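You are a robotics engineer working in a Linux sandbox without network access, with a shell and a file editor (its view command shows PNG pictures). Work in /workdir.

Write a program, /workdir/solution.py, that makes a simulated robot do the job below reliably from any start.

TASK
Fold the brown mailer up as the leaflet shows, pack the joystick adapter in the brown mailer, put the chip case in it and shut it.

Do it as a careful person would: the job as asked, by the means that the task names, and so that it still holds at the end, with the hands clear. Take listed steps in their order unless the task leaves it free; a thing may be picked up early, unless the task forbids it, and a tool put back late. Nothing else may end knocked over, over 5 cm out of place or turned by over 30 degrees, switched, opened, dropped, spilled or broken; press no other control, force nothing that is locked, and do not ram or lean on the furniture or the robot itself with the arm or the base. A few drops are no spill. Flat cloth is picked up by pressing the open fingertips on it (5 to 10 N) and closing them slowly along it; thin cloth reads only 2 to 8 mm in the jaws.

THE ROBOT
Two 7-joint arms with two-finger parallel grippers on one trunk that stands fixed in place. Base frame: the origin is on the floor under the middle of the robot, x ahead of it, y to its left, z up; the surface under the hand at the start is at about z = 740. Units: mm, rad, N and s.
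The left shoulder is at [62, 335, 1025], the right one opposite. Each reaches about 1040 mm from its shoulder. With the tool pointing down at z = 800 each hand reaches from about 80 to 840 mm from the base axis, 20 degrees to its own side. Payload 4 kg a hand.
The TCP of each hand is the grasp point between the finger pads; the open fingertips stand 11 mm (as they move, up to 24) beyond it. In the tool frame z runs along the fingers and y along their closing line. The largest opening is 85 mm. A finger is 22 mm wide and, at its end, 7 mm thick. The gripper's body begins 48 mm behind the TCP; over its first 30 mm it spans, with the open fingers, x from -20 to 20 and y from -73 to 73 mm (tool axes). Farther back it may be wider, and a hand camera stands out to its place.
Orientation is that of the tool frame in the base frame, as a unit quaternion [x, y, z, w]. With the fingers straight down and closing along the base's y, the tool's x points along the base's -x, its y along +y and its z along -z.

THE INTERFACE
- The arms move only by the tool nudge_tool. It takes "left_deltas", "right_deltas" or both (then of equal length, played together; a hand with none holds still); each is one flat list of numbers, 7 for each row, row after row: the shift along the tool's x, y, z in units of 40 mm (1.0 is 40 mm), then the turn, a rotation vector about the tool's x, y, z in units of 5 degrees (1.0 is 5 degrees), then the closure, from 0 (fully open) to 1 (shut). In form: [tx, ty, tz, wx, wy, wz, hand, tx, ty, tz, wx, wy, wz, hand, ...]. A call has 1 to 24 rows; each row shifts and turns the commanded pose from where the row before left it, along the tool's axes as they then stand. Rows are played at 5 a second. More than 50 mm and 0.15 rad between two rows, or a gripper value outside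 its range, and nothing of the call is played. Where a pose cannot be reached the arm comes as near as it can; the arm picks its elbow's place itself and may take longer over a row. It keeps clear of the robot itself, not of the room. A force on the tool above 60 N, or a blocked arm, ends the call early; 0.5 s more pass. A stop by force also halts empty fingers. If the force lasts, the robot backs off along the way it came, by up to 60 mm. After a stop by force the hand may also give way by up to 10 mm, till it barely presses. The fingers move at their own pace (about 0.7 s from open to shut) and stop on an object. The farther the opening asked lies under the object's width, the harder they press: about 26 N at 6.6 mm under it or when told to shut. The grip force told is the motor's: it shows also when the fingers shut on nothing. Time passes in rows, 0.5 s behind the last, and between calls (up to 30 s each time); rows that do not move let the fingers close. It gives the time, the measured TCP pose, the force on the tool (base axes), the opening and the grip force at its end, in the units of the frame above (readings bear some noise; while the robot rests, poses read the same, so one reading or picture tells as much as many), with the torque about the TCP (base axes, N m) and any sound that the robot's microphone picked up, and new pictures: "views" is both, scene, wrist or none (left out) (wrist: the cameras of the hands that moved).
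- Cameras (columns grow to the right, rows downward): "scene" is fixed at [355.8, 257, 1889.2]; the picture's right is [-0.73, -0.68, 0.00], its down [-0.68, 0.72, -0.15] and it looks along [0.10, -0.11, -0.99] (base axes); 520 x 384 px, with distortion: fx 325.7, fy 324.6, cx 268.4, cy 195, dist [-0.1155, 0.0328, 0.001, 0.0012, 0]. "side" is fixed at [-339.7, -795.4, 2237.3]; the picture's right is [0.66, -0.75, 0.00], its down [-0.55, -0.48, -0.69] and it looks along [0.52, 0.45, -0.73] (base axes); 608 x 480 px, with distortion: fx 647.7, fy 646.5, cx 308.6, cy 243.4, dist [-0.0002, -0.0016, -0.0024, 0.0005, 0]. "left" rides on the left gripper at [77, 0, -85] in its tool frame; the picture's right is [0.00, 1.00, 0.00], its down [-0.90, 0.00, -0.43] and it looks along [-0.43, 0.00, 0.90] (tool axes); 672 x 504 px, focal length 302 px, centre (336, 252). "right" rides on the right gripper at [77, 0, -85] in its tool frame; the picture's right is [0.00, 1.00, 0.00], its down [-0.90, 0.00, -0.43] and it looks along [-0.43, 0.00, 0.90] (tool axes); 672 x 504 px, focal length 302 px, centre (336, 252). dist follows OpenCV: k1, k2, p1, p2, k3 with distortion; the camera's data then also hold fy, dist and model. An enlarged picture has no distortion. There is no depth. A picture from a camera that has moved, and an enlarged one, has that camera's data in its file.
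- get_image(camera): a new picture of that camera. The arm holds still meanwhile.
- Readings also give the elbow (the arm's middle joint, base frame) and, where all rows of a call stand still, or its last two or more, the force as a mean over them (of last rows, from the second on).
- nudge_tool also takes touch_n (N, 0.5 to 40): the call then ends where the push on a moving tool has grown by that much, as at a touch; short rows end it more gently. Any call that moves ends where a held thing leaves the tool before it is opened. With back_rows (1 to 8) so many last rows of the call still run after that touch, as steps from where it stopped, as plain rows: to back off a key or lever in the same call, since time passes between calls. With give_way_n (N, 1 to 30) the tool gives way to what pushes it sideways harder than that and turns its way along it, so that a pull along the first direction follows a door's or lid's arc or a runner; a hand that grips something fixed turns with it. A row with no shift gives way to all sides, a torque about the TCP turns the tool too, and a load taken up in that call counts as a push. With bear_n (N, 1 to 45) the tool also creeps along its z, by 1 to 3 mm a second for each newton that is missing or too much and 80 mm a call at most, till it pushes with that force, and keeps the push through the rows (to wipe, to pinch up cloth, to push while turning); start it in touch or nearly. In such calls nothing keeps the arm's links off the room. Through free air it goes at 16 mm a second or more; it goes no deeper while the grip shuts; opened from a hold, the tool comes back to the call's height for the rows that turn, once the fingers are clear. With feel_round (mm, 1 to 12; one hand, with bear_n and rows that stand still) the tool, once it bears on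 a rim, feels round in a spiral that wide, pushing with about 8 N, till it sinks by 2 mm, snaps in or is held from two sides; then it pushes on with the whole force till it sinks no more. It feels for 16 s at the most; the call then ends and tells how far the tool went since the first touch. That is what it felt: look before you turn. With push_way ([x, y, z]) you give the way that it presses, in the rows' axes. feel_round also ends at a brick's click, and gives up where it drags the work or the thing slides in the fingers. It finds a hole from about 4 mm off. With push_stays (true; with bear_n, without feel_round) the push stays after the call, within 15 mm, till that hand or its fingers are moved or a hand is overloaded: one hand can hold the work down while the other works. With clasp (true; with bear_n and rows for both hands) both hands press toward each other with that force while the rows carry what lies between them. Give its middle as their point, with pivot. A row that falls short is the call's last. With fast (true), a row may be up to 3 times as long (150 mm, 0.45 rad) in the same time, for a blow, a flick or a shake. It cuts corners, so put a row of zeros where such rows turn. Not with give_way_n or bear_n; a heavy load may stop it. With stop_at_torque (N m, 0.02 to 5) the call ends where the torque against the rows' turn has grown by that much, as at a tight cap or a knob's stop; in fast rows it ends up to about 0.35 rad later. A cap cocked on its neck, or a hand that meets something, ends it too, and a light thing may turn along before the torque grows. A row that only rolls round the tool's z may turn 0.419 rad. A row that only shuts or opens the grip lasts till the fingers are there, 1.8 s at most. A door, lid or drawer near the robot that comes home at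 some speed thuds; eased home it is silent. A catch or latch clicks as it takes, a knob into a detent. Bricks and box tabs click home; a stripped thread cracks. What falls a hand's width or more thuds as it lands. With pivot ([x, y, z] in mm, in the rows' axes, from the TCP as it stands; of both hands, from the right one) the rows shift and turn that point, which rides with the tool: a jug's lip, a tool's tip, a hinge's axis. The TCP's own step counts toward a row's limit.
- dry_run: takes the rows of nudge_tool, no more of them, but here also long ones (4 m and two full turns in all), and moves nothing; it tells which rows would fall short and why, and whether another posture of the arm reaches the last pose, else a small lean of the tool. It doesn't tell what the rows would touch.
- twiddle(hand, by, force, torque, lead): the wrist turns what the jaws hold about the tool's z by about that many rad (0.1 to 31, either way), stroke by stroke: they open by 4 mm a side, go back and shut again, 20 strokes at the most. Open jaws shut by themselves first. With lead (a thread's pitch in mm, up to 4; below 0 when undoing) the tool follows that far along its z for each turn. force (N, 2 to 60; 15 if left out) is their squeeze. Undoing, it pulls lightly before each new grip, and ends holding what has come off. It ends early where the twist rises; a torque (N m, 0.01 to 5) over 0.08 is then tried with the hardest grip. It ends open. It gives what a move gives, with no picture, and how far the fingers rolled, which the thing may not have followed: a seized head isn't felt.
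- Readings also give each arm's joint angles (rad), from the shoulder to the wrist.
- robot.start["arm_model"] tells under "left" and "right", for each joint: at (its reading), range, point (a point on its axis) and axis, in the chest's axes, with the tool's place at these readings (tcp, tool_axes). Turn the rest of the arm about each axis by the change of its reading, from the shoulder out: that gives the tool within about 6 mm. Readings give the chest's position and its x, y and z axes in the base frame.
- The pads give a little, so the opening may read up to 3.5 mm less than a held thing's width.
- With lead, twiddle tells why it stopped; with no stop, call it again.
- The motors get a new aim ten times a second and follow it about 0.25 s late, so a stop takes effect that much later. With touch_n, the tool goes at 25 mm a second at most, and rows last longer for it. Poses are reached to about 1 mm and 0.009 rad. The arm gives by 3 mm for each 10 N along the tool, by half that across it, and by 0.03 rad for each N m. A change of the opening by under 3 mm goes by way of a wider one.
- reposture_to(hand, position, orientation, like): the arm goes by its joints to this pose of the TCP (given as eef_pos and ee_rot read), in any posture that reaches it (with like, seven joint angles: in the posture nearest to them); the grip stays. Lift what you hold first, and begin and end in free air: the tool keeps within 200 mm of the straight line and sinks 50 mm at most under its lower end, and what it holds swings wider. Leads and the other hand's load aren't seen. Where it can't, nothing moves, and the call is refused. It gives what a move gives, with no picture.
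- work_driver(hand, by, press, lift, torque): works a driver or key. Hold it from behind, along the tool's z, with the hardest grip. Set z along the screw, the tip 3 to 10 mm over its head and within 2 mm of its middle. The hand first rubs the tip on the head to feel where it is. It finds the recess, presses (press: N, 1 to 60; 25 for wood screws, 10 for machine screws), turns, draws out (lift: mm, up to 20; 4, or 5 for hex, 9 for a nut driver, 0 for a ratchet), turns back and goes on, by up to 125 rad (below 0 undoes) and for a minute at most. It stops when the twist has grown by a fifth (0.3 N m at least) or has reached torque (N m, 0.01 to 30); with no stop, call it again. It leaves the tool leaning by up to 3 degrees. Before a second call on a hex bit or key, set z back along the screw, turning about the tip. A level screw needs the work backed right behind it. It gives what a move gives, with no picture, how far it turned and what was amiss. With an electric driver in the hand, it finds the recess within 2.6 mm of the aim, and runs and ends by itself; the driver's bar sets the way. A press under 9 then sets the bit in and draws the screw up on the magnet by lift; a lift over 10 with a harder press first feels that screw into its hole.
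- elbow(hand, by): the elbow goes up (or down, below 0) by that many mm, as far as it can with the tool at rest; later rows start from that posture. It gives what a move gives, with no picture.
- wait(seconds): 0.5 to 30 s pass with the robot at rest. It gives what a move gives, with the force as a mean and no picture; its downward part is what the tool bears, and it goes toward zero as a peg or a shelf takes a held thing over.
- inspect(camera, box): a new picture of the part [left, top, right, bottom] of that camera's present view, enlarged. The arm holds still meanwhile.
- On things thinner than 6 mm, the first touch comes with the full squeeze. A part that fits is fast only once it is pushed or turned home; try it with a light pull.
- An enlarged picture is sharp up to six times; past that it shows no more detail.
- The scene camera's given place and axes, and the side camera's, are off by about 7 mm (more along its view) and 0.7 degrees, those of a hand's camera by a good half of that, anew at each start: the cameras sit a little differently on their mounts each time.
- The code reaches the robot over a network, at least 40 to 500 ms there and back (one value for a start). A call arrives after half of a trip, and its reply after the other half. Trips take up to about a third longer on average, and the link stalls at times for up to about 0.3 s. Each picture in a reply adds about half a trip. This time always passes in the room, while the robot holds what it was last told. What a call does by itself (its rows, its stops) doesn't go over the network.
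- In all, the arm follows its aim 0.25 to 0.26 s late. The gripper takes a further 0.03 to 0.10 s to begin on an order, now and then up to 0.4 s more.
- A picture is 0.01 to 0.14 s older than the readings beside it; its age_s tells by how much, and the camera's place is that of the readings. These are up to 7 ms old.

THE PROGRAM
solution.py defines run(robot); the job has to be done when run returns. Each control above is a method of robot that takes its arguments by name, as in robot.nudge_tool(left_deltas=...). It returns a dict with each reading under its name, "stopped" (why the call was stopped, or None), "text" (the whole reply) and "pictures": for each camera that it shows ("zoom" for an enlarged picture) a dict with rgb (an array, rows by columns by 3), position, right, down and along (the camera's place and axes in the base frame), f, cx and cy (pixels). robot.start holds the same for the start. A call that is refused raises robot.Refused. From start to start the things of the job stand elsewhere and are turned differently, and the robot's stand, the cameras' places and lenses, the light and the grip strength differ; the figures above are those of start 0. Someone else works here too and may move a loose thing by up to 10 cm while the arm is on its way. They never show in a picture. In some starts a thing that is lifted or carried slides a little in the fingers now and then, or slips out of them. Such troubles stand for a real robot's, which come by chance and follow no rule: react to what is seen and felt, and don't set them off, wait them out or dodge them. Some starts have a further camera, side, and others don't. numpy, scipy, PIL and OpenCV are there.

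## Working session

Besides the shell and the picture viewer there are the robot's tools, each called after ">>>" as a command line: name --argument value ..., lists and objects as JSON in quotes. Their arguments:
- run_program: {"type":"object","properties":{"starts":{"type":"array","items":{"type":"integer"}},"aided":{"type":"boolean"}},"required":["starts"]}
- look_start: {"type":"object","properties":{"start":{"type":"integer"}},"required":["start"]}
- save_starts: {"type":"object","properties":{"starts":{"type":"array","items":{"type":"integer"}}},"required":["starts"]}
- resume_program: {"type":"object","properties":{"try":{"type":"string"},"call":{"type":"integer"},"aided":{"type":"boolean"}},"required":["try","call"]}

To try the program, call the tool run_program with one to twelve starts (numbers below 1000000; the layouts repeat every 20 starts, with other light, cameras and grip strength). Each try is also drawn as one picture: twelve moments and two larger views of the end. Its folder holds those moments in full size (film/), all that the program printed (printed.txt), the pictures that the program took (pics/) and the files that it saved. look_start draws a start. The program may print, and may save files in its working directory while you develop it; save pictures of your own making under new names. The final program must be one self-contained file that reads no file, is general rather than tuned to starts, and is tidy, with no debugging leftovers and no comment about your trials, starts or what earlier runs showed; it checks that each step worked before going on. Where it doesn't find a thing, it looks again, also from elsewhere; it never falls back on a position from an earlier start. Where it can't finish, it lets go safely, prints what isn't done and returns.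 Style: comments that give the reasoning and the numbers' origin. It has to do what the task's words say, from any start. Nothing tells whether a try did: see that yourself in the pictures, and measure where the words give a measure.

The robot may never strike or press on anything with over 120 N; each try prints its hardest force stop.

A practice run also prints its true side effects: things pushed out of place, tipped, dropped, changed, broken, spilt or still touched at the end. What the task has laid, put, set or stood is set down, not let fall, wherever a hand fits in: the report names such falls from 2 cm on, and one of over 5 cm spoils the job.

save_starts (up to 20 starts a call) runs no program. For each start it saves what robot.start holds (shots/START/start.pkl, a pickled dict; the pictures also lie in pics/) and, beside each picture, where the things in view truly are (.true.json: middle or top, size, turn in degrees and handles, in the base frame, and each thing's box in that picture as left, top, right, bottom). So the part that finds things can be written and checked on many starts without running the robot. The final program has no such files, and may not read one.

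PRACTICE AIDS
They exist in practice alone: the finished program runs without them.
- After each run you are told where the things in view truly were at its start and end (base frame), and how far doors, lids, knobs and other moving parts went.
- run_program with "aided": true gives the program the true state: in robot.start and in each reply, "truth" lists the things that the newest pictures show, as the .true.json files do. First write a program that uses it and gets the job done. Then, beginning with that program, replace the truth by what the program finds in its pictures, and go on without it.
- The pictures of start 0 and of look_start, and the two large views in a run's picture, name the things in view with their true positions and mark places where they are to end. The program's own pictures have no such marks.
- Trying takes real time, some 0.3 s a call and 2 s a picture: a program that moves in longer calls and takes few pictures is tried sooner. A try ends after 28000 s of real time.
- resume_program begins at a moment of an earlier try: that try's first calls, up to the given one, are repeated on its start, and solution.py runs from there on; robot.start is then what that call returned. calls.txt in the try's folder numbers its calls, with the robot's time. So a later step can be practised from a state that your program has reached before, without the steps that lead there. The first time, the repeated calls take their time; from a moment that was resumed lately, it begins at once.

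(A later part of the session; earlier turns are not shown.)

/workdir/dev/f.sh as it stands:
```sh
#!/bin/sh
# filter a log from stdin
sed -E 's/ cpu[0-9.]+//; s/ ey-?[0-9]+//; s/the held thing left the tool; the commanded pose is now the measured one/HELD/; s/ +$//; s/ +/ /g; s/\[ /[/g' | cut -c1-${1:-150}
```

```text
truly, at the end (base frame, mm): brown mailer middle [482.0, -13.0, 741.0], turned 90.0 degrees; joystick adapter middle [480.0, 16.0, 751.0], turned -90.0 degrees; brown mailer inside top [478.0, -13.0, 743.0], turned 90.0 degrees; chip case middle [482.0, -42.0, 751.0], turned 91.0 degrees; brown mailer left wall top middle [482.0, -103.0, 803.0], turned to 84.0 degrees (shut 90.0, open 0.0); brown mailer right wall top middle [482.0, 77.0, 803.0], turned to 81.2 degrees (shut 90.0, open 0.0); brown mailer left front ear middle [514.0, -103.0, 771.0], turned to 89.5 degrees (shut 90.0, open 0.0); brown mailer right front ear middle [514.0, 77.0, 771.0], turned to 89.5 degrees (shut 90.0, open 0.0); brown mailer left outer wall middle [482.0, -107.0, 772.0], turned to 89.6 degrees (shut 90.0, open 0.0); brown mailer right outer wall middle [482.0, 80.0, 772.0], turned to 89.6 degrees (shut 90.0, open 0.0); brown mailer left lid wing middle [482.0, -96.0, 778.0], turned to 89.1 degrees (shut 90.0, open 0.0); brown mailer left inner wall middle [482.0, -100.0, 773.0], turned to 95.3 degrees (shut 90.0, open 0.0); brown mailer right inner wall middle [482.0, 73.0, 774.0], turned to 98.0 degrees (shut 90.0, open 0.0); brown mailer right lid wing middle [481.0, 68.0, 778.0], turned to 92.9 degrees (shut 90.0, open 0.0); brown mailer left back ear middle [451.0, -103.0, 770.0], turned to 89.5 degrees (shut 90.0, open 0.0); brown mailer right back ear middle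 [451.0, 77.0, 770.0], turned to 89.5 degrees (shut 90.0, open 0.0)
truly, parts that move: brown mailer right inner wall turns from 90 (shut) to 0 (open) degrees: 0 at the start, 0 to 109.7 on the way, 98 at the end; brown mailer right wall top turns from 90 (shut) to 0 (open) degrees: 0 at the start, 0 to 99.1 on the way, 81.2 at the end; brown mailer right front ear turns from 90 (shut) to 0 (open) degrees: -0 at the start, -24.2 to 161.4 on the way, 89.5 at the end; brown mailer right outer wall turns from 90 (shut) to 0 (open) degrees: -0 at the start, -0 to 90.4 on the way, 89.6 at the end; brown mailer left front ear turns from 90 (shut) to 0 (open) degrees: -0 at the start, -24.2 to 164.1 on the way, 89.5 at the end; brown mailer right back ear turns from 90 (shut) to 0 (open) degrees: 0 at the start, -52.4 to 163.6 on the way, 89.5 at the end; brown mailer left inner wall turns from 90 (shut) to 0 (open) degrees: 0 at the start, 0 to 109.7 on the way, 95.3 at the end; brown mailer left wall top turns from 90 (shut) to 0 (open) degrees: 0 at the start, 0 to 99.3 on the way, 84 at the end
Trying again: the mailer is not as it should be
retry 4 fold up the front wall
retry 15 shut the lid
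The mailer is folded, packed and shut.

start 36: the program ran to its end; ended at 746 s after 363 calls; force stops 0; side effects: none; picture: runs/058_start36/film.png
truly, at the start (base frame, mm): brown mailer middle [478.0, 65.0, 741.0], turned -79.0 degrees; joystick adapter middle [417.0, 369.0, 748.0], turned 88.0 degrees; brown mailer inside top [482.0, 66.0, 743.0], turned -79.0 degrees; chip case middle [435.0, -211.0, 748.0], turned 39.0 degrees; brown mailer left inner wall middle [442.0, 253.0, 741.0], turned to 0.0 degrees (shut 90.0, open 0.0); brown mailer left back ear middle [540.0, 194.0, 741.0], turned to 0.0 degrees (shut 90.0, open 0.0); brown mailer left wall top middle [448.0, 220.0, 741.0], turned to 0.0 degrees (shut 90.0, open 0.0); brown mailer left lid wing middle [628.0, 200.0, 741.0], turned to 0.0 degrees (shut 90.0, open 0.0); brown mailer left outer wall middle [455.0, 187.0, 741.0], turned to -0.0 degrees (shut 90.0, open 0.0); brown mailer right front ear middle [415.0, -64.0, 741.0], turned to -0.0 degrees (shut 90.0, open 0.0); brown mailer right inner wall middle [514.0, -123.0, 741.0], turned to 0.0 degrees (shut 90.0, open 0.0); brown mailer right wall top middle [508.0, -90.0, 741.0], turned to 0.0 degrees (shut 90.0, open 0.0); brown mailer right outer wall middle [501.0, -57.0, 741.0], turned to -0.0 degrees (shut 90.0, open 0.0); brown mailer left front ear middle [372.0, 162.0, 741.0], turned to -0.0 degrees (shut 90.0, open 0.0); brown mailer back wall middle [564.0, 81.0, 741.0], turned to -0.0 degrees (shut 90.0, open 0.0); brown mailer lid middle [647.0, 97.0, 741.0], turned to -0.0 degrees (shut 90.0, open 0.0)
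truly, at the end (base frame, mm): brown mailer middle [501.0, -8.0, 741.0], turned 97.0 degrees; joystick adapter middle [497.0, 20.0, 751.0], turned 96.0 degrees; brown mailer inside top [497.0, -9.0, 743.0], turned 97.0 degrees; chip case middle [503.0, -38.0, 751.0], turned 96.0 degrees; brown mailer left wall top middle [512.0, -98.0, 803.0], turned to 81.9 degrees (shut 90.0, open 0.0); brown mailer right wall top middle [490.0, 81.0, 803.0], turned to 81.5 degrees (shut 90.0, open 0.0); brown mailer left front ear middle [543.0, -94.0, 771.0], turned to 89.5 degrees (shut 90.0, open 0.0); brown mailer left outer wall middle [512.0, -101.0, 772.0], turned to 89.6 degrees (shut 90.0, open 0.0); brown mailer right front ear middle [522.0, 85.0, 771.0], turned to 89.5 degrees (shut 90.0, open 0.0); brown mailer left lid wing middle [510.0, -90.0, 778.0], turned to 89.1 degrees (shut 90.0, open 0.0); brown mailer left inner wall middle [511.0, -94.0, 773.0], turned to 97.4 degrees (shut 90.0, open 0.0); brown mailer right outer wall middle [490.0, 84.0, 772.0], turned to 89.6 degrees (shut 90.0, open 0.0); brown mailer right inner wall middle [490.0, 77.0, 774.0], turned to 97.8 degrees (shut 90.0, open 0.0); brown mailer right lid wing middle [490.0, 73.0, 778.0], turned to 90.2 degrees (shut 90.0, open 0.0); brown mailer left back ear middle [481.0, -102.0, 770.0], turned to 89.5 degrees (shut 90.0, open 0.0); brown mailer right back ear middle [459.0, 77.0, 770.0], turned to 89.5 degrees (shut 90.0, open 0.0)
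truly, parts that move: brown mailer left inner wall turns from 90 (shut) to 0 (open) degrees: 0 at the start, 0 to 111.4 on the way, 97.4 at the end; brown mailer left back ear turns from 90 (shut) to 0 (open) degrees: 0 at the start, -51.2 to 162.5 on the way, 89.5 at the end; brown mailer left wall top turns from 90 (shut) to 0 (open) degrees: 0 at the start, 0 to 99.5 on the way, 81.9 at the end; brown mailer left lid wing turns from 90 (shut) to 0 (open) degrees: 0 at the start, 0 to 159.3 on the way, 89.1 at the end; brown mailer left outer wall turns from 90 (shut) to 0 (open) degrees: -0 at the start, -0 to 90.4 on the way, 89.6 at the end; brown mailer right front ear turns from 90 (shut) to 0 (open) degrees: -0 at the start, -17.9 to 162.2 on the way, 89.5 at the end; brown mailer right inner wall turns from 90 (shut) to 0 (open) degrees: 0 at the start, 0 to 112.4 on the way, 97.8 at the end; brown mailer right wall top turns from 90 (shut) to 0 (open) degrees: 0 at the start, 0 to 99.4 on the way, 81.5 at the end
retry 15 shut the lid
The mailer is folded, packed and shut.

start 37: the program ran to its end; ended at 813 s after 412 calls; force stops 0; side effects: none; picture: runs/058_start37/film.png
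truly, at the start (base frame, mm): brown mailer middle [551.0, 73.0, 741.0], turned -28.0 degrees; joystick adapter middle [457.0, 336.0, 748.0], turned -22.0 degrees; brown mailer inside top [552.0, 76.0, 743.0], turned -28.0 degrees; chip case middle [443.0, -183.0, 748.0], turned 9.0 degrees; brown mailer left lid wing middle [540.0, 275.0, 741.0], turned to 0.0 degrees (shut 90.0, open 0.0); brown mailer left back ear middle [490.0, 203.0, 741.0], turned to 0.0 degrees (shut 90.0, open 0.0); brown mailer right front ear middle [612.0, -57.0, 741.0], turned to -0.0 degrees (shut 90.0, open 0.0); brown mailer front wall middle [510.0, -4.0, 741.0], turned to 0.0 degrees (shut 90.0, open 0.0); brown mailer left wall top middle [411.0, 147.0, 741.0], turned to 0.0 degrees (shut 90.0, open 0.0); brown mailer left inner wall middle [382.0, 163.0, 741.0], turned to 0.0 degrees (shut 90.0, open 0.0); brown mailer left outer wall middle [441.0, 131.0, 741.0], turned to -0.0 degrees (shut 90.0, open 0.0); brown mailer lid middle [632.0, 225.0, 741.0], turned to -0.0 degrees (shut 90.0, open 0.0); brown mailer back wall middle [592.0, 150.0, 741.0], turned to -0.0 degrees (shut 90.0, open 0.0); brown mailer tuck flap middle [670.0, 297.0, 741.0], turned to -0.0 degrees (shut 90.0, open 0.0); brown mailer right outer wall middle [660.0, 15.0, 741.0], turned to -0.0 degrees (shut 90.0, open 0.0); brown mailer right wall top middle [690.0, -1.0, 741.0], turned to 0.0 degrees (shut 90.0, open 0.0)
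truly, at the end (base frame, mm): brown mailer middle [550.0, -27.0, 742.0], turned 129.0 degrees; joystick adapter middle [530.0, -8.0, 752.0], turned 127.0 degrees; brown mailer inside top [546.0, -30.0, 743.0], turned 129.0 degrees; chip case middle [560.0, -57.0, 751.0], turned -53.0 degrees; brown mailer left lid wing middle [583.0, -105.0, 853.0], turned to 92.1 degrees (shut 90.0, open 0.0); brown mailer left wall top middle [606.0, -97.0, 803.0], turned to 80.8 degrees (shut 90.0, open 0.0); brown mailer left outer wall middle [608.0, -100.0, 772.0], turned to 89.6 degrees (shut 90.0, open 0.0); brown mailer left front ear middle [631.0, -78.0, 771.0], turned to 89.5 degrees (shut 90.0, open 0.0); brown mailer left inner wall middle [604.0, -95.0, 774.0], turned to 98.5 degrees (shut 90.0, open 0.0); brown mailer left back ear middle [582.0, -117.0, 770.0], turned to 89.5 degrees (shut 90.0, open 0.0); brown mailer tuck flap middle [543.0, -33.0, 914.0], turned to 72.5 degrees (shut 90.0, open 0.0); brown mailer lid middle [514.0, -56.0, 857.0], turned to 9.2 degrees (shut 90.0, open 0.0); brown mailer front wall middle [594.0, 8.0, 772.0], turned to 90.0 degrees (shut 90.0, open 0.0); brown mailer back wall middle [506.0, -62.0, 772.0], turned to 91.3 degrees (shut 90.0, open 0.0); brown mailer right lid wing middle [473.0, 28.0, 853.0], turned to 65.3 degrees (shut 90.0, open 0.0); brown mailer right wall top middle [493.0, 43.0, 802.0], turned to 95.0 degrees (shut 90.0, open 0.0)
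truly, parts that move: brown mailer left lid wing turns from 90 (shut) to 0 (open) degrees: 0 at the start, 0 to 165.9 on the way, 92.1 at the end; brown mailer left back ear turns from 90 (shut) to 0 (open) degrees: 0 at the start, -52.1 to 165.9 on the way, 89.5 at the end; brown mailer right front ear turns from 90 (shut) to 0 (open) degrees: -0 at the start, -21.4 to 163 on the way, 89.5 at the end; brown mailer front wall turns from 90 (shut) to 0 (open) degrees: 0 at the start, 0 to 144.1 on the way, 90 at the end; brown mailer left wall top turns from 90 (shut) to 0 (open) degrees: 0 at the start, 0 to 98.8 on the way, 80.8 at the end; brown mailer left inner wall turns from 90 (shut) to 0 (open) degrees: 0 at the start, 0 to 114.4 on the way, 98.5 at the end; brown mailer left outer wall turns from 90 (shut) to 0 (open) degrees: -0 at the start, -0 to 90.4 on the way, 89.6 at the end; brown mailer lid turns from 90 (shut) to 0 (open) degrees: -0 at the start, -28.9 to 26.7 on the way, 9.2 at the end
retry 15 shut the lid
retry 15 shut the lid
retry 15 shut the lid
Trying again: a hand does not get to its place
Stopped: a hand does not get to its place. Not done: shut the lid.

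start 38: the program ran to its end; ended at 650 s after 337 calls; force stops 0; side effects: none; picture: runs/058_start38/film.png
truly, at the start (base frame, mm): brown mailer middle [516.0, 124.0, 741.0], turned -31.0 degrees; joystick adapter middle [426.0, 334.0, 748.0], turned 156.0 degrees; brown mailer inside top [518.0, 127.0, 743.0], turned -31.0 degrees; chip case middle [544.0, -187.0, 748.0], turned -111.0 degrees; brown mailer left lid wing middle [517.0, 326.0, 741.0], turned to 0.0 degrees (shut 90.0, open 0.0); brown mailer left back ear middle [463.0, 257.0, 741.0], turned to 0.0 degrees (shut 90.0, open 0.0); brown mailer left inner wall middle [353.0, 223.0, 741.0], turned to 0.0 degrees (shut 90.0, open 0.0); brown mailer left wall top middle [381.0, 206.0, 741.0], turned to 0.0 degrees (shut 90.0, open 0.0); brown mailer left outer wall middle [410.0, 188.0, 741.0], turned to -0.0 degrees (shut 90.0, open 0.0); brown mailer front wall middle [471.0, 50.0, 741.0], turned to 0.0 degrees (shut 90.0, open 0.0); brown mailer lid middle [606.0, 271.0, 741.0], turned to -0.0 degrees (shut 90.0, open 0.0); brown mailer left front ear middle [374.0, 110.0, 741.0], turned to -0.0 degrees (shut 90.0, open 0.0); brown mailer back wall middle [561.0, 198.0, 741.0], turned to -0.0 degrees (shut 90.0, open 0.0); brown mailer tuck flap middle [648.0, 341.0, 741.0], turned to -0.0 degrees (shut 90.0, open 0.0); brown mailer right front ear middle [570.0, -9.0, 741.0], turned to -0.0 degrees (shut 90.0, open 0.0); brown mailer right lid wing middle [695.0, 217.0, 741.0], turned to 0.0 degrees (shut 90.0, open 0.0)
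truly, at the end (base frame, mm): brown mailer middle [482.0, -8.0, 741.0], turned 90.0 degrees; joystick adapter middle [483.0, 22.0, 751.0], turned -90.0 degrees; brown mailer inside top [478.0, -8.0, 743.0], turned 90.0 degrees; chip case middle [483.0, -37.0, 751.0], turned -90.0 degrees; brown mailer left wall top middle [483.0, -99.0, 803.0], turned to 83.8 degrees (shut 90.0, open 0.0); brown mailer right wall top middle [481.0, 82.0, 803.0], turned to 84.2 degrees (shut 90.0, open 0.0); brown mailer left front ear middle [515.0, -98.0, 771.0], turned to 89.5 degrees (shut 90.0, open 0.0); brown mailer right front ear middle [513.0, 82.0, 771.0], turned to 89.5 degrees (shut 90.0, open 0.0); brown mailer left outer wall middle [483.0, -102.0, 772.0], turned to 89.6 degrees (shut 90.0, open 0.0); brown mailer right outer wall middle [481.0, 85.0, 772.0], turned to 89.6 degrees (shut 90.0, open 0.0); brown mailer left inner wall middle [483.0, -95.0, 773.0], turned to 95.4 degrees (shut 90.0, open 0.0); brown mailer left lid wing middle [482.0, -89.0, 778.0], turned to 94.0 degrees (shut 90.0, open 0.0); brown mailer right inner wall middle [481.0, 78.0, 773.0], turned to 95.1 degrees (shut 90.0, open 0.0); brown mailer right lid wing middle [481.0, 73.0, 778.0], turned to 91.9 degrees (shut 90.0, open 0.0); brown mailer left back ear middle [452.0, -99.0, 770.0], turned to 89.5 degrees (shut 90.0, open 0.0); brown mailer right back ear middle [451.0, 82.0, 770.0], turned to 89.5 degrees (shut 90.0, open 0.0)
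truly, parts that move: brown mailer left lid wing turns from 90 (shut) to 0 (open) degrees: 0 at the start, 0 to 166.1 on the way, 94 at the end; brown mailer left back ear turns from 90 (shut) to 0 (open) degrees: 0 at the start, -53.7 to 165.9 on the way, 89.5 at the end; brown mailer left inner wall turns from 90 (shut) to 0 (open) degrees: 0 at the start, 0 to 108.8 on the way, 95.4 at the end; brown mailer left wall top turns from 90 (shut) to 0 (open) degrees: 0 at the start, 0 to 98.9 on the way, 83.8 at the end; brown mailer left outer wall turns from 90 (shut) to 0 (open) degrees: -0 at the start, -0 to 90.4 on the way, 89.6 at the end; brown mailer front wall turns from 90 (shut) to 0 (open) degrees: 0 at the start, 0 to 142.5 on the way, 89.1 at the end; brown mailer lid turns from 90 (shut) to 0 (open) degrees: -0 at the start, -29.3 to 91.2 on the way, 91.1 at the end; brown mailer left front ear turns from 90 (shut) to 0 (open) degrees: -0 at the start, -16.9 to 161.8 on the way, 89.5 at the end
The mailer is folded, packed and shut.

start 39: the program ran to its end; ended at 754 s after 388 calls; force stops 0; side effects: none; picture: runs/058_start39/film.png
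truly, at the start (base frame, mm): brown mailer middle [461.0, 148.0, 741.0], turned -39.0 degrees; joystick adapter middle [557.0, 463.0, 748.0], turned 10.0 degrees; brown mailer inside top [464.0, 151.0, 743.0], turned -39.0 degrees; chip case middle [446.0, -108.0, 748.0], turned -109.0 degrees; brown mailer front wall middle [406.0, 81.0, 741.0], turned to 0.0 degrees (shut 90.0, open 0.0); brown mailer left lid wing middle [490.0, 348.0, 741.0], turned to 0.0 degrees (shut 90.0, open 0.0); brown mailer tuck flap middle [622.0, 345.0, 741.0], turned to -0.0 degrees (shut 90.0, open 0.0); brown mailer right front ear middle [496.0, 9.0, 741.0], turned to -0.0 degrees (shut 90.0, open 0.0); brown mailer lid middle [570.0, 282.0, 741.0], turned to -0.0 degrees (shut 90.0, open 0.0); brown mailer left front ear middle [318.0, 155.0, 741.0], turned to -0.0 degrees (shut 90.0, open 0.0); brown mailer left back ear middle [426.0, 287.0, 741.0], turned to 0.0 degrees (shut 90.0, open 0.0); brown mailer right outer wall middle [557.0, 70.0, 741.0], turned to -0.0 degrees (shut 90.0, open 0.0); brown mailer right wall top middle [583.0, 48.0, 741.0], turned to 0.0 degrees (shut 90.0, open 0.0); brown mailer back wall middle [516.0, 216.0, 741.0], turned to -0.0 degrees (shut 90.0, open 0.0); brown mailer left outer wall middle [365.0, 227.0, 741.0], turned to -0.0 degrees (shut 90.0, open 0.0); brown mailer right lid wing middle [652.0, 216.0, 741.0], turned to 0.0 degrees (shut 90.0, open 0.0)
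truly, at the end (base frame, mm): brown mailer middle [488.0, -12.0, 741.0], turned 93.0 degrees; joystick adapter middle [490.0, 18.0, 751.0], turned 93.0 degrees; brown mailer inside top [484.0, -12.0, 743.0], turned 93.0 degrees; chip case middle [490.0, -41.0, 751.0], turned -87.0 degrees; brown mailer left wall top middle [493.0, -102.0, 803.0], turned to 85.4 degrees (shut 90.0, open 0.0); brown mailer right wall top middle [483.0, 78.0, 803.0], turned to 84.3 degrees (shut 90.0, open 0.0); brown mailer left front ear middle [524.0, -100.0, 771.0], turned to 89.5 degrees (shut 90.0, open 0.0); brown mailer right front ear middle [515.0, 80.0, 771.0], turned to 89.5 degrees (shut 90.0, open 0.0); brown mailer left outer wall middle [493.0, -105.0, 772.0], turned to 89.6 degrees (shut 90.0, open 0.0); brown mailer left inner wall middle [492.0, -98.0, 773.0], turned to 93.9 degrees (shut 90.0, open 0.0); brown mailer left lid wing middle [492.0, -93.0, 778.0], turned to 91.0 degrees (shut 90.0, open 0.0); brown mailer right outer wall middle [483.0, 81.0, 772.0], turned to 89.6 degrees (shut 90.0, open 0.0); brown mailer right inner wall middle [484.0, 74.0, 773.0], turned to 95.0 degrees (shut 90.0, open 0.0); brown mailer right lid wing middle [483.0, 69.0, 778.0], turned to 92.9 degrees (shut 90.0, open 0.0); brown mailer left back ear middle [462.0, -104.0, 770.0], turned to 89.5 degrees (shut 90.0, open 0.0); brown mailer right back ear middle [453.0, 76.0, 770.0], turned to 89.5 degrees (shut 90.0, open 0.0)
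truly, parts that move: brown mailer front wall turns from 90 (shut) to 0 (open) degrees: 0 at the start, 0 to 143.6 on the way, 89.1 at the end; brown mailer left lid wing turns from 90 (shut) to 0 (open) degrees: 0 at the start, 0 to 162.8 on the way, 91 at the end; brown mailer tuck flap turns from 90 (shut) to 0 (open) degrees: -0 at the start, -0 to 118.3 on the way, 88.4 at the end; brown mailer right front ear turns from 90 (shut) to 0 (open) degrees: -0 at the start, -19.7 to 161.5 on the way, 89.5 at the end; brown mailer lid turns from 90 (shut) to 0 (open) degrees: -0 at the start, -29.3 to 91.2 on the way, 91.1 at the end; brown mailer left front ear turns from 90 (shut) to 0 (open) degrees: -0 at the start, -19.7 to 161 on the way, 89.5 at the end; brown mailer left back ear turns from 90 (shut) to 0 (open) degrees: 0 at the start, -52.6 to 162.5 on the way, 89.5 at the end; brown mailer right outer wall turns from 90 (shut) to 0 (open) degrees: -0 at the start, -0 to 90.4 on the way, 89.6 at the end
retry 15 shut the lid
The mailer is folded, packed and shut.
```

```bash
cd /workdir; for s in 21 24 31 32 33 34 36 37 38 39; do echo "## $s"; awk '/^== 15/,0' runs/058_start$s/log.txt | grep -E "STOP|^@|^==|tuck_in|press_lid" | grep -v "~" | sh dev/f.sh 135; done
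```

```text
## 21
== 15 shut the lid try 0 #305 595s
@30 479,-8,90.5 s0.95 err[-0.3 -0.1] 0.5 fr=90/90 ba=91 li=-4/-3 tu=55/56
#320 tuck_in 628s r [-29. -19.1 78.2] d[1. -1.9 3.1] e1 F[0.5 -2.6 3.2] w54.7
#321 press_lid 631s r [-28.4 -52.4 55.4] d[1.6 1.7 6.8] e1 F[-1. 5.5 10.8] w83.0
#322 press_lid 633s r [-27.4 -64.4 55.8] d[2.6 1.7 7.2] e1 F[-0.2 5.8 10.5] w83.0
#323 press_lid 640s l [97.1 -0.8 60.8] F[1.9 2.5 19.3] w0.0
#323 press_lid 640s r [-27.6 -64.8 55.4] F[0.2 5.6 9.6] w82.5
@31 480,-8,90.6 s0.96 err[-0.4 -0.4] -0.4 fr=90/90 ba=92 li=52/53 tu=52/51
== 15 shut the lid try 1 #337 660s
@32 481,-8,90.7 s0.97 err[-0.4 -0.5] -0.3 fr=90/90 ba=92 li=52/53 tu=52/51
#353 tuck_in 691s r [-30.2 -17.3 75.5] d[-0.2 -0.1 0.3] e0 F[-0.7 -2.7 0.7] w54.7
#354 press_lid 695s r [-29.7 -53.7 49.6] d[0.3 0.4 1. ] e0 F[0.3 0.7 2.7] w80.9
#358 press_lid 699s r [-28.9 -63.2 48.2] d[1.1 2.9 4.9] e1 F[-0.1 4.5 8.6] w82.7
#359 press_lid 706s l [97.6 -1.7 60.2] F[2.9 3.5 21.9] w0.0
#359 press_lid 706s r [-29.1 -63.5 48.1] F[-0.1 4.4 9.3] w82.7
@33 482,-9,90.5 s0.97 err[-0.2 -0.2] -0.5 fr=90/89 ba=92 li=85/91 tu=102/88
## 24
== 15 shut the lid try 0 #297 661s
@29 482,-11,90.3 s0.88 err[-0.6 -0.6] 0.3 fr=90/89 ba=90 li=-4/-3 tu=54/55
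#312 tuck_in 698s r [-29.2 -18.4 77.2] d[0.8 -1.2 2. ] e0 F[-0.3 -2.8 3.2] w54.8
#313 press_lid 701s r [-29.3 -52.5 49.8] d[0.7 1.6 1.2] e0 F[-0.3 1.1 3.6] w80.2
#317 press_lid 707s r [-27.9 -62.5 48.6] d[2.1 3.6 5. ] e1 F[-0.4 6. 10.1] w82.1
#318 press_lid 714s l [97. -1.9 60.6] F[0.6 1. 18.2] w0.1
#318 press_lid 714s r [-27.9 -63. 48.7] F[-0.2 5.7 10. ] w82.1
@30 485,-11,91.3 s0.91 err[-0.4 -0.7] 0.3 fr=90/89 ba=92 li=85/91 tu=102/88
## 31
== 15 shut the lid try 0 #301 636s
@30 498,-6,89.5 s0.90 err[-0.4 1.9] -0.5 fr=90/90 ba=91 li=-16/-16 tu=55/56
#317 tuck_in 672s r [-29.4 -19. 78.3] d[0.6 -1.8 3.1] e0 F[2.1 -2.3 4.6] w56.1
#318 press_lid 676s r [-30.8 -52.6 54.3] d[-0.8 1.4 5.7] e1 F[-1.7 7.1 13.6] w83.6
#320 press_lid 679s r [-30.8 -63.5 55.1] d[-0.8 2.6 5. ] e1 F[-0.1 4.9 10.3] w83.0
#321 press_lid 686s l [97.8 -2.6 60.4] F[2.3 1.6 17.9] w0.0
#321 press_lid 686s r [-30.9 -63.7 54.9] F[0.1 5.2 9.9] w83.0
@31 500,-7,89.9 s0.97 err[0.1 1.2] -0.1 fr=90/91 ba=92 li=52/53 tu=54/53
== 15 shut the lid try 1 #335 709s
@32 500,-7,90.1 s0.98 err[-0.2 1.2] 0.1 fr=90/91 ba=92 li=52/53 tu=54/53
#350 tuck_in 743s r [-29.3 -19.2 75.4] d[0.7 -2. 0.2] e1 F[0.8 -2.5 0.4] w55.1
#351 press_lid 746s r [-30. -55.5 49.8] d[-0. -1.5 1.2] e0 F[-0.3 1.4 3.9] w80.5
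#355 press_lid 751s r [-28.9 -65.3 49.1] d[1.1 0.7 5. ] e1 F[0.3 4.2 7.8] w82.3
#356 press_lid 758s l [98.2 -3.1 60. ] F[2.7 2.4 18.7] w0.0
#356 press_lid 758s r [-29. -65.8 48.9] F[0.3 3.6 8.6] w82.3
@33 501,-8,89.7 s0.96 err[-0.2 0.5] -0.3 fr=90/89 ba=92 li=84/91 tu=102/88
## 32
== 15 shut the lid try 0 #296 586s
@29 479,-11,90.1 s0.94 err[-0.1 1.1] 0.1 fr=90/89 ba=89 li=-3/-3 tu=54/55
#311 tuck_in 620s r [-30.4 -18.9 76.7] d[-0.4 -1.7 1.5] e0 F[-0.9 -3.2 2.8] w54.7
#312 press_lid 623s r [-29.3 -53. 49.4] d[0.7 1.1 0.7] e1 F[1. 0.8 3.5] w81.2
#316 press_lid 628s r [-28.5 -64.6 48.5] d[1.5 1.5 4. ] e1 F[-1.3 4.3 8.2] w82.8
#317 press_lid 634s l [98.3 -1.8 60.1] F[3.4 1.3 18.1] w0.0
#317 press_lid 634s r [-28.6 -64.7 48.3] F[-0.4 4.1 8.2] w82.4
@30 481,-12,90.6 s0.98 err[-0.4 0.4] -0.4 fr=90/89 ba=92 li=85/91 tu=102/88
## 33
== 15 shut the lid try 0 #359 721s
@34 455,-7,90.2 s0.96 err[0.8 0.9] 0.2 fr=90/90 ba=89 li=-4/-4 tu=56/58
#374 tuck_in 754s r [-30.5 -20.4 79.7] d[-0.5 -3.2 4.5] e1 F[-0.4 -3.3 4.9] w55.7
#375 press_lid 757s r [-29.8 -54.1 55.8] d[0.2 -0. 7.2] e1 F[-1.8 6.1 9.2] w82.0
#376 press_lid 759s r [-30. -66. 55.2] d[-0. 0. 6.6] e1 F[-1.9 5.3 7.5] w83.1
#377 press_lid 765s l [96.2 -2.7 59.3] F[0.6 -0.2 15.8] w0.0
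#377 press_lid 765s r [-30. -66.4 55.1] F[-1.3 5.1 8.5] w83.1
@35 465,-10,94.6 s0.97 err[0.8 0.2] 0.6 fr=90/90 ba=92 li=51/53 tu=56/54
== 15 shut the lid try 1 #391 786s
@36 465,-10,94.9 s0.98 err[1. 0.3] 0.9 fr=90/90 ba=93 li=51/53 tu=56/54
#407 tuck_in 817s r [-31.8 -18.5 74.7] d[-1.8 -1.3 -0.5] e0 F[0. -3.3 1.1] w55.3
#408 press_lid 820s r [-29.9 -53.9 49.4] d[0.1 0.2 0.8] e0 F[1.4 2.5 3.1] w81.3
#412 press_lid 825s r [-30.1 -64.3 48.5] d[-0.1 1.8 5. ] e1 F[-0.6 5.6 9.4] w83.4
#413 press_lid 832s l [97.7 -2.2 59.5] F[0.9 1.2 17.5] w0.0
#413 press_lid 832s r [-30.1 -64.6 48.6] F[0.2 5.3 9.2] w83.4
@37 469,-11,95.9 s0.95 err[0.6 0.4] -0.1 fr=90/89 ba=92 li=85/91 tu=102/88
## 34
== 15 shut the lid try 0 #323 639s
@33 480,-10,90.3 s0.98 err[0.6 -0.1] 0.3 fr=90/90 ba=91 li=-4/-4 tu=55/56
#338 tuck_in 671s r [-31. -19.9 78.1] d[-1. -2.8 2.9] e0 F[-0.4 -3.4 4.9] w55.5
#339 press_lid 674s r [-30.2 -53.1 55.4] d[-0.2 1. 6.8] e1 F[-1.6 6.3 10.9] w82.1
#340 press_lid 676s r [-28.9 -64.9 55.4] d[1.1 1.2 6.8] e1 F[-0.1 7.1 11. ] w82.1
#341 press_lid 682s l [97.5 -1.5 59.6] F[2.9 1.8 19.2] w0.0
#341 press_lid 682s r [-29. -65.4 55.2] F[-0.3 6.3 10.9] w82.1
@34 481,-11,90.5 s0.94 err[0.8 -0.2] 0.5 fr=90/90 ba=93 li=51/53 tu=54/50
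== 15 shut the lid try 1 #354 702s
@35 481,-11,90.5 s0.97 err[0.7 -0.3] 0.5 fr=90/90 ba=93 li=52/53 tu=53/50
#369 tuck_in 732s r [-29.7 -18.6 75.7] d[0.3 -1.4 0.6] e0 F[-0.1 -2.7 0.8] w54.5
#370 press_lid 736s r [-30.1 -54.3 49.6] d[-0.1 -0.3 1. ] e0 F[0.9 1.4 3.1] w80.6
#373 press_lid 739s r [-28.7 -64.3 48.4] d[1.3 1.8 4.4] e1 F[0.2 4.7 9.2] w82.1
#374 press_lid 746s l [97.8 -2. 59.7] F[2.6 1.8 18.9] w0.0
#374 press_lid 746s r [-28.9 -64.5 48.5] F[0.3 4. 9. ] w82.1
@36 482,-12,90.4 s0.96 err[0.7 -0.3] 0.4 fr=90/89 ba=92 li=106/91 tu=102/88
## 36
== 15 shut the lid try 0 #291 603s
@28 480,-6,89.8 s0.96 err[0.2 0.8] -0.2 fr=90/90 ba=90 li=-4/-4 tu=55/56
#306 tuck_in 636s r [-30.5 -17.9 78.4] d[-0.5 -0.7 3.2] e0 F[-1. -2.8 2.2] w54.4
#307 press_lid 640s r [-27.8 -43.5 66.7] d[2.2 10.5 18. ] e5 F[-1.4 12.2 26.8] w85.0
#311 STOP ['right_deltas'] stopped in row 4 (right hand): HELD [0.1, 0.7, 1.0] [1.5, 0.7, 3.2]
#313 press_lid 647s r [-29.7 -64.9 62.3] d[0.3 1.2 0.7] e1 F[-0.1 1.7 1.5] w80.6
#314 press_lid 654s l [97.6 -4.8 60.1] F[1.6 -0.7 16.5] w0.0
#314 press_lid 654s r [-29.9 -65.5 62.5] F[-0.1 1.3 1.6] w80.6
@29 495,-7,94.8 s0.96 err[0.3 1.2] -0.2 fr=90/90 ba=92 li=47/48 tu=66/64
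== 15 shut the lid try 1 #327 676s
@30 495,-7,94.9 s0.96 err[0.6 1. ] -0.1 fr=90/90 ba=92 li=48/48 tu=66/64
#343 tuck_in 709s r [-30.9 -18.1 76. ] d[-0.9 -0.9 0.9] e0 F[0.5 -3.1 1.5] w53.7
#344 press_lid 712s r [-30.4 -53.4 49.8] d[-0.4 0.6 1.2] e1 F[-1.2 2.7 3.8] w80.9
#348 press_lid 718s r [-30.3 -64. 48.6] d[-0.3 2.1 5.1] e1 F[0.1 5.9 9.5] w81.7
#349 press_lid 724s l [95.8 -2.6 60.4] F[0.9 1. 17.8] w0.0
#349 press_lid 724s r [-30.4 -64.3 48.7] F[-0.5 5. 9.7] w81.7
@31 500,-9,96.8 s0.96 err[-0.6 1. ] -0.2 fr=90/89 ba=92 li=85/91 tu=102/88
## 37
== 15 shut the lid try 0 #310 610s
@30 479,-8,89.9 s0.88 err[0.5 0.7] -0.1 fr=90/90 ba=92 li=-2/-2 tu=55/56
#325 tuck_in 644s r [-27.9 -14.9 91.2] d[2.1 2.3 16. ] e1 F[-4.6 14.3 28.3] w58.0
@31 503,-20,102.6 s0.89 err[0.4 1. ] 0.6 fr=90/90 ba=90 li=10/8 tu=83/69 t+=82/95 i+=98/85
== 15 shut the lid try 1 #339 665s
@32 503,-20,102.5 s0.85 err[0.4 0.5] 0.5 fr=90/90 ba=92 li=8/8 tu=70/69 t+=82/95 i+=98/85
#355 tuck_in 699s r [-29.8 -14.5 91. ] d[0.2 2.7 15.9] e1 F[-3.9 14. 25.8] w57.1
@33 524,-26,116.9 s0.94 err[0.1 0.4] -0.1 fr=90/90 ba=92 li=8/9 tu=72/72 t+=82/94 i+=98/86
== 15 shut the lid try 2 #368 718s
@34 524,-26,116.9 s0.85 err[0.1 -0.1] -0.1 fr=90/90 ba=92 li=8/9 tu=72/72 t+=82/94 i+=98/86 w-=84/92
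#383 tuck_in 749s r [-30.7 -18.1 91.1] d[-0.7 -0.9 15.9] e0 F[-1.6 10.1 23.8] w57.4
@35 549,-27,129.0 s0.93 err[0.7 1.2] 0.0 fr=90/90 ba=91 li=10/9 tu=74/72 t+=82/95 i+=98/85 w-=83/92
== 15 shut the lid try 3 #395 768s
#405 STOP ['right_deltas', 'touch_n'] stopped in row 20 (right hand): the force on the tool changed by as much as was asked; the comman
## 38
== 15 shut the lid try 0 #303 582s
@30 480,-8,90.0 s0.94 err[-0.9 -0.2] 0.0 fr=90/90 ba=92 li=-15/-14 tu=56/56
#318 tuck_in 616s r [-29.4 -19.9 77.4] d[0.6 -2.7 2.2] e0 F[-0.3 -3.2 5.1] w55.9
#319 press_lid 619s r [-29.4 -53. 49.6] d[0.6 1. 1. ] e0 F[0.7 1.9 3.7] w80.6
#322 press_lid 622s r [-28.4 -63.9 48.6] d[1.6 2.2 3.8] e1 F[-1.2 4.5 9.7] w82.0
#323 press_lid 629s l [98.6 -2.6 60.1] F[2.2 1.4 18.4] w0.0
#323 press_lid 629s r [-28.4 -64.2 48.6] F[-0.3 4.2 8.9] w82.0
@31 483,-9,90.6 s0.95 err[-1.4 -0.6] 0.6 fr=90/89 ba=92 li=85/91 tu=102/88
## 39
== 15 shut the lid try 0 #319 617s
@33 479,-8,89.9 s0.91 err[1.2 0.7] -0.1 fr=90/90 ba=90 li=-3/-3 tu=55/57
#334 tuck_in 651s r [-29.3 -19.6 78.3] d[0.7 -2.4 3.1] e0 F[0.4 -2.7 3.2] w54.9
#335 press_lid 654s r [-28.9 -51.9 54.9] d[1.1 2.2 6.3] e1 F[-2.4 7.9 12.5] w82.4
#337 press_lid 657s r [-28.8 -65.2 55.4] d[1.2 0.9 5.8] e1 F[-0.9 5.2 9.8] w81.8
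#338 press_lid 663s l [97.6 -2.1 58.9] F[1.1 0.5 17.2] w0.2
#338 press_lid 663s r [-28.8 -65.4 55.3] F[-1. 4.6 10. ] w81.8
@34 486,-10,92.9 s0.96 err[2.2 0.8] -0.1 fr=90/90 ba=92 li=52/53 tu=53/51
== 15 shut the lid try 1 #352 686s
@35 486,-10,93.1 s0.96 err[2.2 0.6] 0.1 fr=90/90 ba=92 li=52/53 tu=53/51
#368 tuck_in 719s r [-30.5 -18.8 76.4] d[-0.5 -1.7 1.3] e0 F[-0.7 -2.4 2.9] w52.6
#369 press_lid 722s r [-30.8 -55.6 50. ] d[-0.8 -1.6 1.4] e0 F[-0.1 2.1 3.2] w81.2
#373 press_lid 727s r [-29.8 -65.8 48.8] d[0.2 0.2 5.1] e0 F[0.7 5.4 8.7] w82.4
#374 press_lid 734s l [97.4 -1.8 59.6] F[0.8 1.8 19.1] w0.2
#374 press_lid 734s r [-29.9 -66.1 48.8] F[0.3 4.6 8.9] w82.4
@36 488,-11,92.9 s0.95 err[1.4 0.2] -0.1 fr=90/89 ba=92 li=85/91 tu=102/88
```

```bash
cd /workdir && for s in 21 24 31 32 33 34 36 37 38 39; do echo "## $s $(awk '/^== 13/,/^== 15/' runs/058_start$s/log.txt | grep -E "^@" | grep -oE "(li|w[+-])=[-0-9/]+" | tr '\n' ' ')"; done; for s in 0 1 2 3 5 6 7 8 9 10; do echo "## $s $(awk '/^== 13/,/^== 15/' runs/052_start$s/log.txt | grep -E "^@" | grep -oE "(li|w[+-])=[-0-9/]+" | tr '\n' ' ')"; done; awk '/^== 13/,/^== 15 shut the lid try 1/' runs/058_start37/log.txt | grep -v "~" | sh dev/f.sh 135; tail -22 runs/058_start37/log.txt | sh dev/f.sh 135
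```

```text
## 21 li=-3/-3 w+=88 li=-2/-3 li=-4/-3 w-=88 
## 24 li=-5/-4 w+=88 li=-2/-4 li=-5/-4 w-=89 
## 31 li=-12/-16 w+=88 li=-15/-15 li=-15/-16 w-=88 
## 32 li=-4/-4 w+=89 li=-4/-4 li=-3/-4 w-=88 
## 33 li=-4/-4 w+=88 li=-3/-4 li=-4/-4 w-=88 
## 34 li=-3/-4 w+=89 li=-2/-3 li=-4/-4 w-=88 
## 36 li=-5/-4 w+=89 li=-3/-4 li=-5/-4 w-=88 
## 37 li=-3/-2 w+=88 li=-1/-2 w+=88/65 li=-3/-2 w+=88/65 w-=88 
## 38 li=-14/-14 w+=89 li=-15/-14 li=-16/-14 w-=88 
## 39 li=-3/-4 w+=88 li=-3/-3 li=-3/-4 w-=87 
## 0 li=-3/-4 w+=88 li=-4/-4 li=-4/-4 w-=88 
## 1 li=-4/-4 w+=88 li=-3/-4 li=-4/-4 w-=88 
## 2 li=-14/-14 w+=89 li=-13/-14 li=-14/-14 w-=89 
## 3 li=-14/-15 w+=89 li=-14/-14 li=-14/-14 w-=88 
## 5 li=-13/-13 w+=89 li=-12/-12 li=-13/-13 w-=88 
## 6 li=-15/-14 w+=88 li=-13/-14 li=-15/-14 w-=88 
## 7 li=-14/-14 w+=88 li=-13/-14 li=-15/-14 w-=88 
## 8 li=-2/-14 w+=88 li=-6/-14 li=-4/-14 w-=88 
## 9 li=-4/-4 w+=88 li=-2/-3 li=-3/-4 w-=87 
## 10 li=-3/-4 w+=88 li=-2/-4 li=-4/-4 w-=88 
== 13 fold in the left wing try 0 #278 550s
#282 crease_wing 559s l [90.9 36.3 111.2] d[0.9 0.5 -1.3] e1 F[4.4 1.8 -1. ] w0.0
#283 crease_wing 564s l [47.3 54.1 106.7] d[1.3 -1.6 -0.5] e0 F[6.5 1. 0.7] w0.0
#284 crease_wing 566s l [164.4 41.5 130.5] d[-1.1 -0.8 -0.3] e0 F[1.2 -0.2 -0.8] w0.0
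@27 480,-133,90.2 s0.75 err[-0.9 1.4] 0.2 fr=90/90 ba=92/91 li=-3/-2 tu=56 w+=88
== 14 fold in the right wing try 0 #290 573s
#291 let_go 578s r [-189.4 -70.1 130.3] d[0.6 -0.1 0.3] e0 F[-0.2 0.5 0.1] w0.0
#295 take_wall 586s l [44.2 -56.3 27.8] d[-0.8 0.2 -0.2] e0 F[0.1 -0.2 -0. ] w2.8
#296 carry 588s l [167.5 -57.2 28.3] d[-0.2 0.3 0.3] e0 F[0.3 -0. 0.2] w2.8
@28 479,-8,89.8 s0.96 err[1. 1.] -0.2 fr=90/90 ba=91/91 li=-1/-2 tu=55 w+=88/65
#303 crease_wing 599s r [-88.8 17. 106.2] d[1.2 -0.9 1.8] e0 F[-1.2 0.5 -0.7] w0.0
#304 crease_wing 603s r [-46.2 37.4 104. ] d[-0. -0.3 -0.4] e0 F[-0.8 -1.3 -0.2] w0.0
#305 crease_wing 605s r [-165. 25. 126.2] d[0.5 0.3 1.8] e0 F[0.8 0.8 0.2] w0.0
@29 479,-8,89.7 s0.94 err[1.3 1. ] -0.3 fr=90/90 ba=92/91 li=-3/-2 tu=56 w+=88/65 w-=88
== 15 shut the lid try 0 #310 610s
#311 let_go 616s l [190.4 -71.7 129. ] d[0.4 -1.7 -1. ] e0 F[-0.4 0.4 0.4] w0.0
@30 479,-8,89.9 s0.88 err[0.5 0.7] -0.1 fr=90/90 ba=92 li=-2/-2 tu=55/56
#321 steady 630s l [96.3 -0.5 61.2] d[-1.7 -0.5 8.8] e1 F[1.2 2.9 16.1] w0.0
#322 press 631s l [97. -1.1 60.6] d[-1. -1.1 10.6] e1 F[2.8 3. 19.9] w0.0
#325 tuck_in 644s r [-27.9 -14.9 91.2] d[2.1 2.3 16. ] e1 F[-4.6 14.3 28.3] w58.0
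#326 shut_lid 648s r [-30.8 -18.4 225.6] d[-0.8 -1.2 0.5] e0 F[0.4 -0.5 0.4] w81.0
#327 shut_lid 649s l [98.1 0.7 85.1] d[0.1 0.7 0. ] e0 F[-0.4 0.1 -0.4] w0.0
@31 503,-20,102.6 s0.89 err[0.4 1. ] 0.6 fr=90/90 ba=90 li=10/8 tu=83/69 t+=82/95 i+=98/85
== 15 shut the lid try 1 #339 665s
#390 ~lid 760s l [189.6 -69.8 129.6] d[-0.4 0.2 -0.4] e0 F[0.1 0.4 -0.3] w0.0
#391 ~watch 763s r [-191.3 -69.2 130.6] d[-1.3 0.8 0.6] e0 F[-0.2 0. 0. ] w0.0
#393 ~watch 765s r [-179.9 20.6 247.7] d[0.1 0.6 -2.3] e0 F[0.2 0.1 -0.1] w85.0
#395 ~watch 768s r [-191. -69.7 135.4] d[-1. 0.3 5.4] e0 F[-0.6 -0.4 -0.4] w0.0
@35 549,-27,129.0 s0.93 err[0.7 1.2] 0.0 fr=90/90 ba=91 li=10/9 tu=74/72 t+=82/95 i+=98/85 w-=83/92
== 15 shut the lid try 3 #395 768s
#396 ~watch 772s r [-187.1 -52.3 129.3] d[2.9 17.7 -0.7] e4 F[-0.8 -0.8 -0.8] w0.0 J4=0.10 J6=1.87
#398 ~watch 774s r [-180.8 22.4 249.3] d[-0.8 2.4 -0.7] e0 F[0.5 -0. 0.2] w84.8
#400 ~watch 775s r [-183. -26.6 184. ] d[7. 43.4 54. ] e0 F[0.6 -0.6 0.6] w21.9 J4=0.04 J6=2.01
Trying again: a hand does not get to its place
#401 withdraw 777s l [218.5 -95.5 239.3] d[0.9 1.2 -0.7] e0 F[-0.6 0.9 0.3] w0.0
#405 STOP ['right_deltas', 'touch_n'] stopped in row 20 (right hand): the force on the tool changed by as much as was asked; the comman
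#405 set_down 798s r [-185.4 -27.1 1.4] d[-0.4 -0.4 1.2] e0 F[-0.3 0.5 1.1] w0.0 in row 20 (right hand): the force on the tool changed 
#406 set_down 801s r [-216.3 -26.9 83.2] d[-1.4 0.5 -2. ] e0 F[-0. 0.3 -0.7] w26.7 J4=0.24
#407 withdraw 803s r [-222.7 -26.7 102.8] d[24.6 0.3 -137.2] e0 F[0.9 0. -0.1] w26.7 J4=0.03 J6=1.92
#408 withdraw 805s l [248. -102. 324.7] d[-0.4 -0.1 1.4] e0 F[-0.3 -0.4 0.5] w0.0
#409 withdraw 807s r [-225. -25.5 110. ] d[28.3 1. -130. ] e0 F[-0.5 -0.2 0.4] w26.7 J4=0.04 J6=1.92
#410 ~look_around 809s l [236.1 -101.4 322.4] d[12.5 -0.8 0.1] e6 F[0.3 0. 0.3] w85.0
#410 ~look_around 809s r [-224.8 -24.3 119.8] d[0.3 1.2 -66.2] e0 F[-0.7 0.4 0.1] w26.7 J4=0.02 J6=1.94
Stopped: a hand does not get to its place. Not done: shut the lid.
#411 withdraw 811s r [-225.4 -24. 124. ] d[30. -0.6 -116. ] e0 F[-0.1 0.2 -0.4] w26.7 J4=0.02 J6=1.94
#412 withdraw 812s r [-226.5 -22.8 130.1] d[29.4 0. -109.9] e0 F[-0.5 -0.3 -0.3] w26.7 J4=0.02 J6=1.95
```

```bash
cd /workdir && for s in 058_start21 058_start24 058_start31 058_start32 058_start33 058_start37 058_start38 052_start2 052_start8; do echo "## $s"; awk '/^== 12/,/^== 15/' runs/$s/log.txt | grep -E "^@|crease_wing" | grep -v "~" | grep -vE "\[-?16[0-9]" | sed -E 's/^@[0-9]+ [-0-9,.]+ //; s/^#[0-9]+ crease_wing [0-9]+s//; s/err\[[^]]*\] [-0-9.]+//; s/fr=[0-9/]+//; s/ e[0-9] / /; s/w0.0//' | sh dev/f.sh 100; done
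```

```text
## 058_start21
s0.97 ba=86/87 li=1/-0 tu=13
s0.97 ba=85/87 li=2/0 tu=55
 l [90.6 26. 104.1] d[0.6 0.5 -1.7] F[1.5 1.5 -0.7]
 l [46.1 45.2 105.7] d[0. -0.3 0.7] F[1.3 -1.2 -0.2]
s0.96 ba=91/90 li=-3/-3 tu=53 w+=88
s0.97 ba=90/90 li=-2/-3 tu=55
 r [-90.5 21.4 106. ] d[-0.5 0.6 -0.1] F[-1.7 0.7 -1.2] w0.2
 r [-46.2 40.4 105.6] d[-0.1 -0.3 0.3] F[-1.2 -1.2 -0.2] w0.2
s0.98 ba=90/90 li=-4/-3 tu=55 w-=88
## 058_start24
s0.83 ba=87/88 li=-1/-2 tu=12
s0.85 ba=87/88 li=1/-0 tu=54
 l [90.1 25. 105.8] d[0.1 1. -0.1] F[2.8 0.1 -0.4] w0.1
 l [46.5 44.5 104.6] d[0.4 0.5 -0.5] F[1.1 -1.3 0.1] w0.1
s0.84 ba=90/89 li=-5/-4 tu=54 w+=88
s0.92 ba=88/89 li=-2/-4 tu=53
 r [-90.5 24.3 108.4] d[-0.5 0.3 1.5] F[-2.5 1.4 -1.1] w0.1
 r [-46. 43.6 106.6] d[0.1 -0.5 1.1] F[-1.1 -1.1 -0.2] w0.1
s0.93 ba=89/90 li=-5/-4 tu=54 w-=89
## 058_start31
s0.87 ba=86/87 li=-11/-13 tu=8
s0.84 ba=85/87 li=-8/-12 tu=57
 l [89.6 33.4 112.1] d[-0.4 -1.9 0.3] F[1.5 1. 0.1] w0.2
 l [46.3 55. 106.4] d[0.3 -0.3 -0.6] F[0.9 -1.3 0.2] w0.2
s0.83 ba=89/91 li=-12/-16 tu=57 w+=88
s0.87 ba=91/91 li=-15/-15 tu=55
 r [-90.8 29.5 109.8] d[-0.8 0. -2.7] F[-2. 0.5 -0.5] w0.1
 r [-46.5 47.8 108.5] d[-0.5 -1.5 1.1] F[-0.7 -1.7 0.1] w0.1
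s0.88 ba=91/91 li=-15/-16 tu=54 w-=88
## 058_start32
s0.87 ba=86/88 li=1/-1 tu=12
s0.85 ba=87/88 li=0/-1 tu=54
 l [89.8 23.5 104.4] d[-0.2 -0.3 -1.6] F[2.4 1.5 -0.5] w0.3
 l [45.8 42. 104.7] d[-0.3 -1.7 -0.5] F[0.9 -1.1 0.2] w0.3
s0.89 ba=90/90 li=-4/-4 tu=53 w+=89
s0.97 ba=90/90 li=-4/-4 tu=54
 r [-91. 23.6 109. ] d[-1. 0.6 1.7] F[-1.5 0.2 -1.1]
 r [-47.6 43.4 107.1] d[-1.5 0.4 1.4] F[-1.3 -1.2 0.1]
s0.97 ba=89/90 li=-3/-4 tu=54 w-=88
## 058_start33
s0.90 ba=86/88 li=-2/-4 tu=22
s0.87 ba=87/88 li=-2/-4 tu=54
 l [87.8 28.3 106.7] d[-2.2 1.8 -0.9] F[2.4 1.1 -1.1]
 l [44.6 47.4 104.2] d[-1.4 0.8 -1.6] F[1.4 -1.3 0.1]
s0.87 ba=89/89 li=-4/-4 tu=55 w+=88
s0.97 ba=88/89 li=-3/-4 tu=56
 r [-91. 23.1 108.7] d[-1. -0.9 1.3] F[-2.2 1.2 -1.6] w0.1
 r [-45.3 43.8 107.6] d[0.8 -0.3 1.9] F[-1.3 -1.2 0.1] w0.1
s0.97 ba=89/89 li=-4/-4 tu=56 w-=88
## 058_start37
s0.83 ba=86/86 li=-10/-12 tu=8
s0.84 ba=85/86 li=-10/-12 tu=57
 l [90.9 36.3 111.2] d[0.9 0.5 -1.3] F[4.4 1.8 -1. ]
 l [47.3 54.1 106.7] d[1.3 -1.6 -0.5] F[6.5 1. 0.7]
s0.75 ba=92/91 li=-3/-2 tu=56 w+=88
s0.96 ba=91/91 li=-1/-2 tu=55 w+=88/65
 r [-88.8 17. 106.2] d[1.2 -0.9 1.8] F[-1.2 0.5 -0.7]
 r [-46.2 37.4 104. ] d[-0. -0.3 -0.4] F[-0.8 -1.3 -0.2]
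s0.94 ba=92/91 li=-3/-2 tu=56 w+=88/65 w-=88
## 058_start38
s0.87 ba=88/88 li=-10/-11 tu=9
s0.85 ba=88/88 li=-9/-11 tu=68
 l [89.9 32.1 110. ] d[-0.1 1.2 -1.3] F[1.2 0.5 0.1] w0.3
 l [46.3 50.4 108.4] d[0.3 -0.7 1.4] F[0.7 -1.6 0. ] w0.3
s0.84 ba=91/91 li=-14/-14 tu=68 w+=89
s0.93 ba=92/91 li=-15/-14 tu=57
 r [-91.1 28.3 111.6] d[-1. 0.6 -0.5] F[-1.9 0.8 -0.1] w0.1
 r [-45.8 47.9 106.8] d[0.2 0.2 -0.5] F[-0.9 -1.3 0.1] w0.1
s0.94 ba=93/91 li=-16/-14 tu=56 w-=88
## 052_start2
s0.84 ba=86/87 li=-10/-12 tu=7
s0.85 ba=86/87 li=-11/-12 tu=57
 l [91.6 34.6 112.8] d[1.6 -0.7 0.2] F[1.5 1.7 -1.3]
 l [46.7 53.8 108.7] d[0.7 -1.4 1.3] F[1.1 -1.6 0.3]
s0.91 ba=91/91 li=-14/-14 tu=57 w+=89
s0.94 ba=90/91 li=-13/-14 tu=56
 r [-90.6 31.1 112. ] d[-0.6 1.4 0.2] F[-1.3 0.5 -1.1]
 r [-46.5 48.1 106.1] d[-0.5 -1.7 -1.2] F[-0.8 -1.6 0.1]
s0.93 ba=91/91 li=-14/-14 tu=56 w-=89
## 052_start8
s0.95 ba=84/87 li=-6/-11 tu=5
s0.93 ba=83/87 li=-4/-10 tu=57
 l [90.1 36.1 110.6] d[0.1 0.1 -0.1] F[2.2 0.9 -1.4]
 l [46.4 56.2 107.2] d[0.4 -0. 0.7] F[1. -1.6 0.2]
s0.94 ba=83/91 li=-2/-14 tu=57 w+=88
s0.88 ba=86/91 li=-6/-14 tu=53
 r [-89.3 31.8 109.2] d[0.8 0.5 -1.2] F[-1.4 1.4 0.2]
 r [-47.2 51.5 108.6] d[-1.2 -0.2 1.9] F[-0.5 -1.6 0.1]
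s0.85 ba=85/91 li=-4/-14 tu=52 w-=88
```

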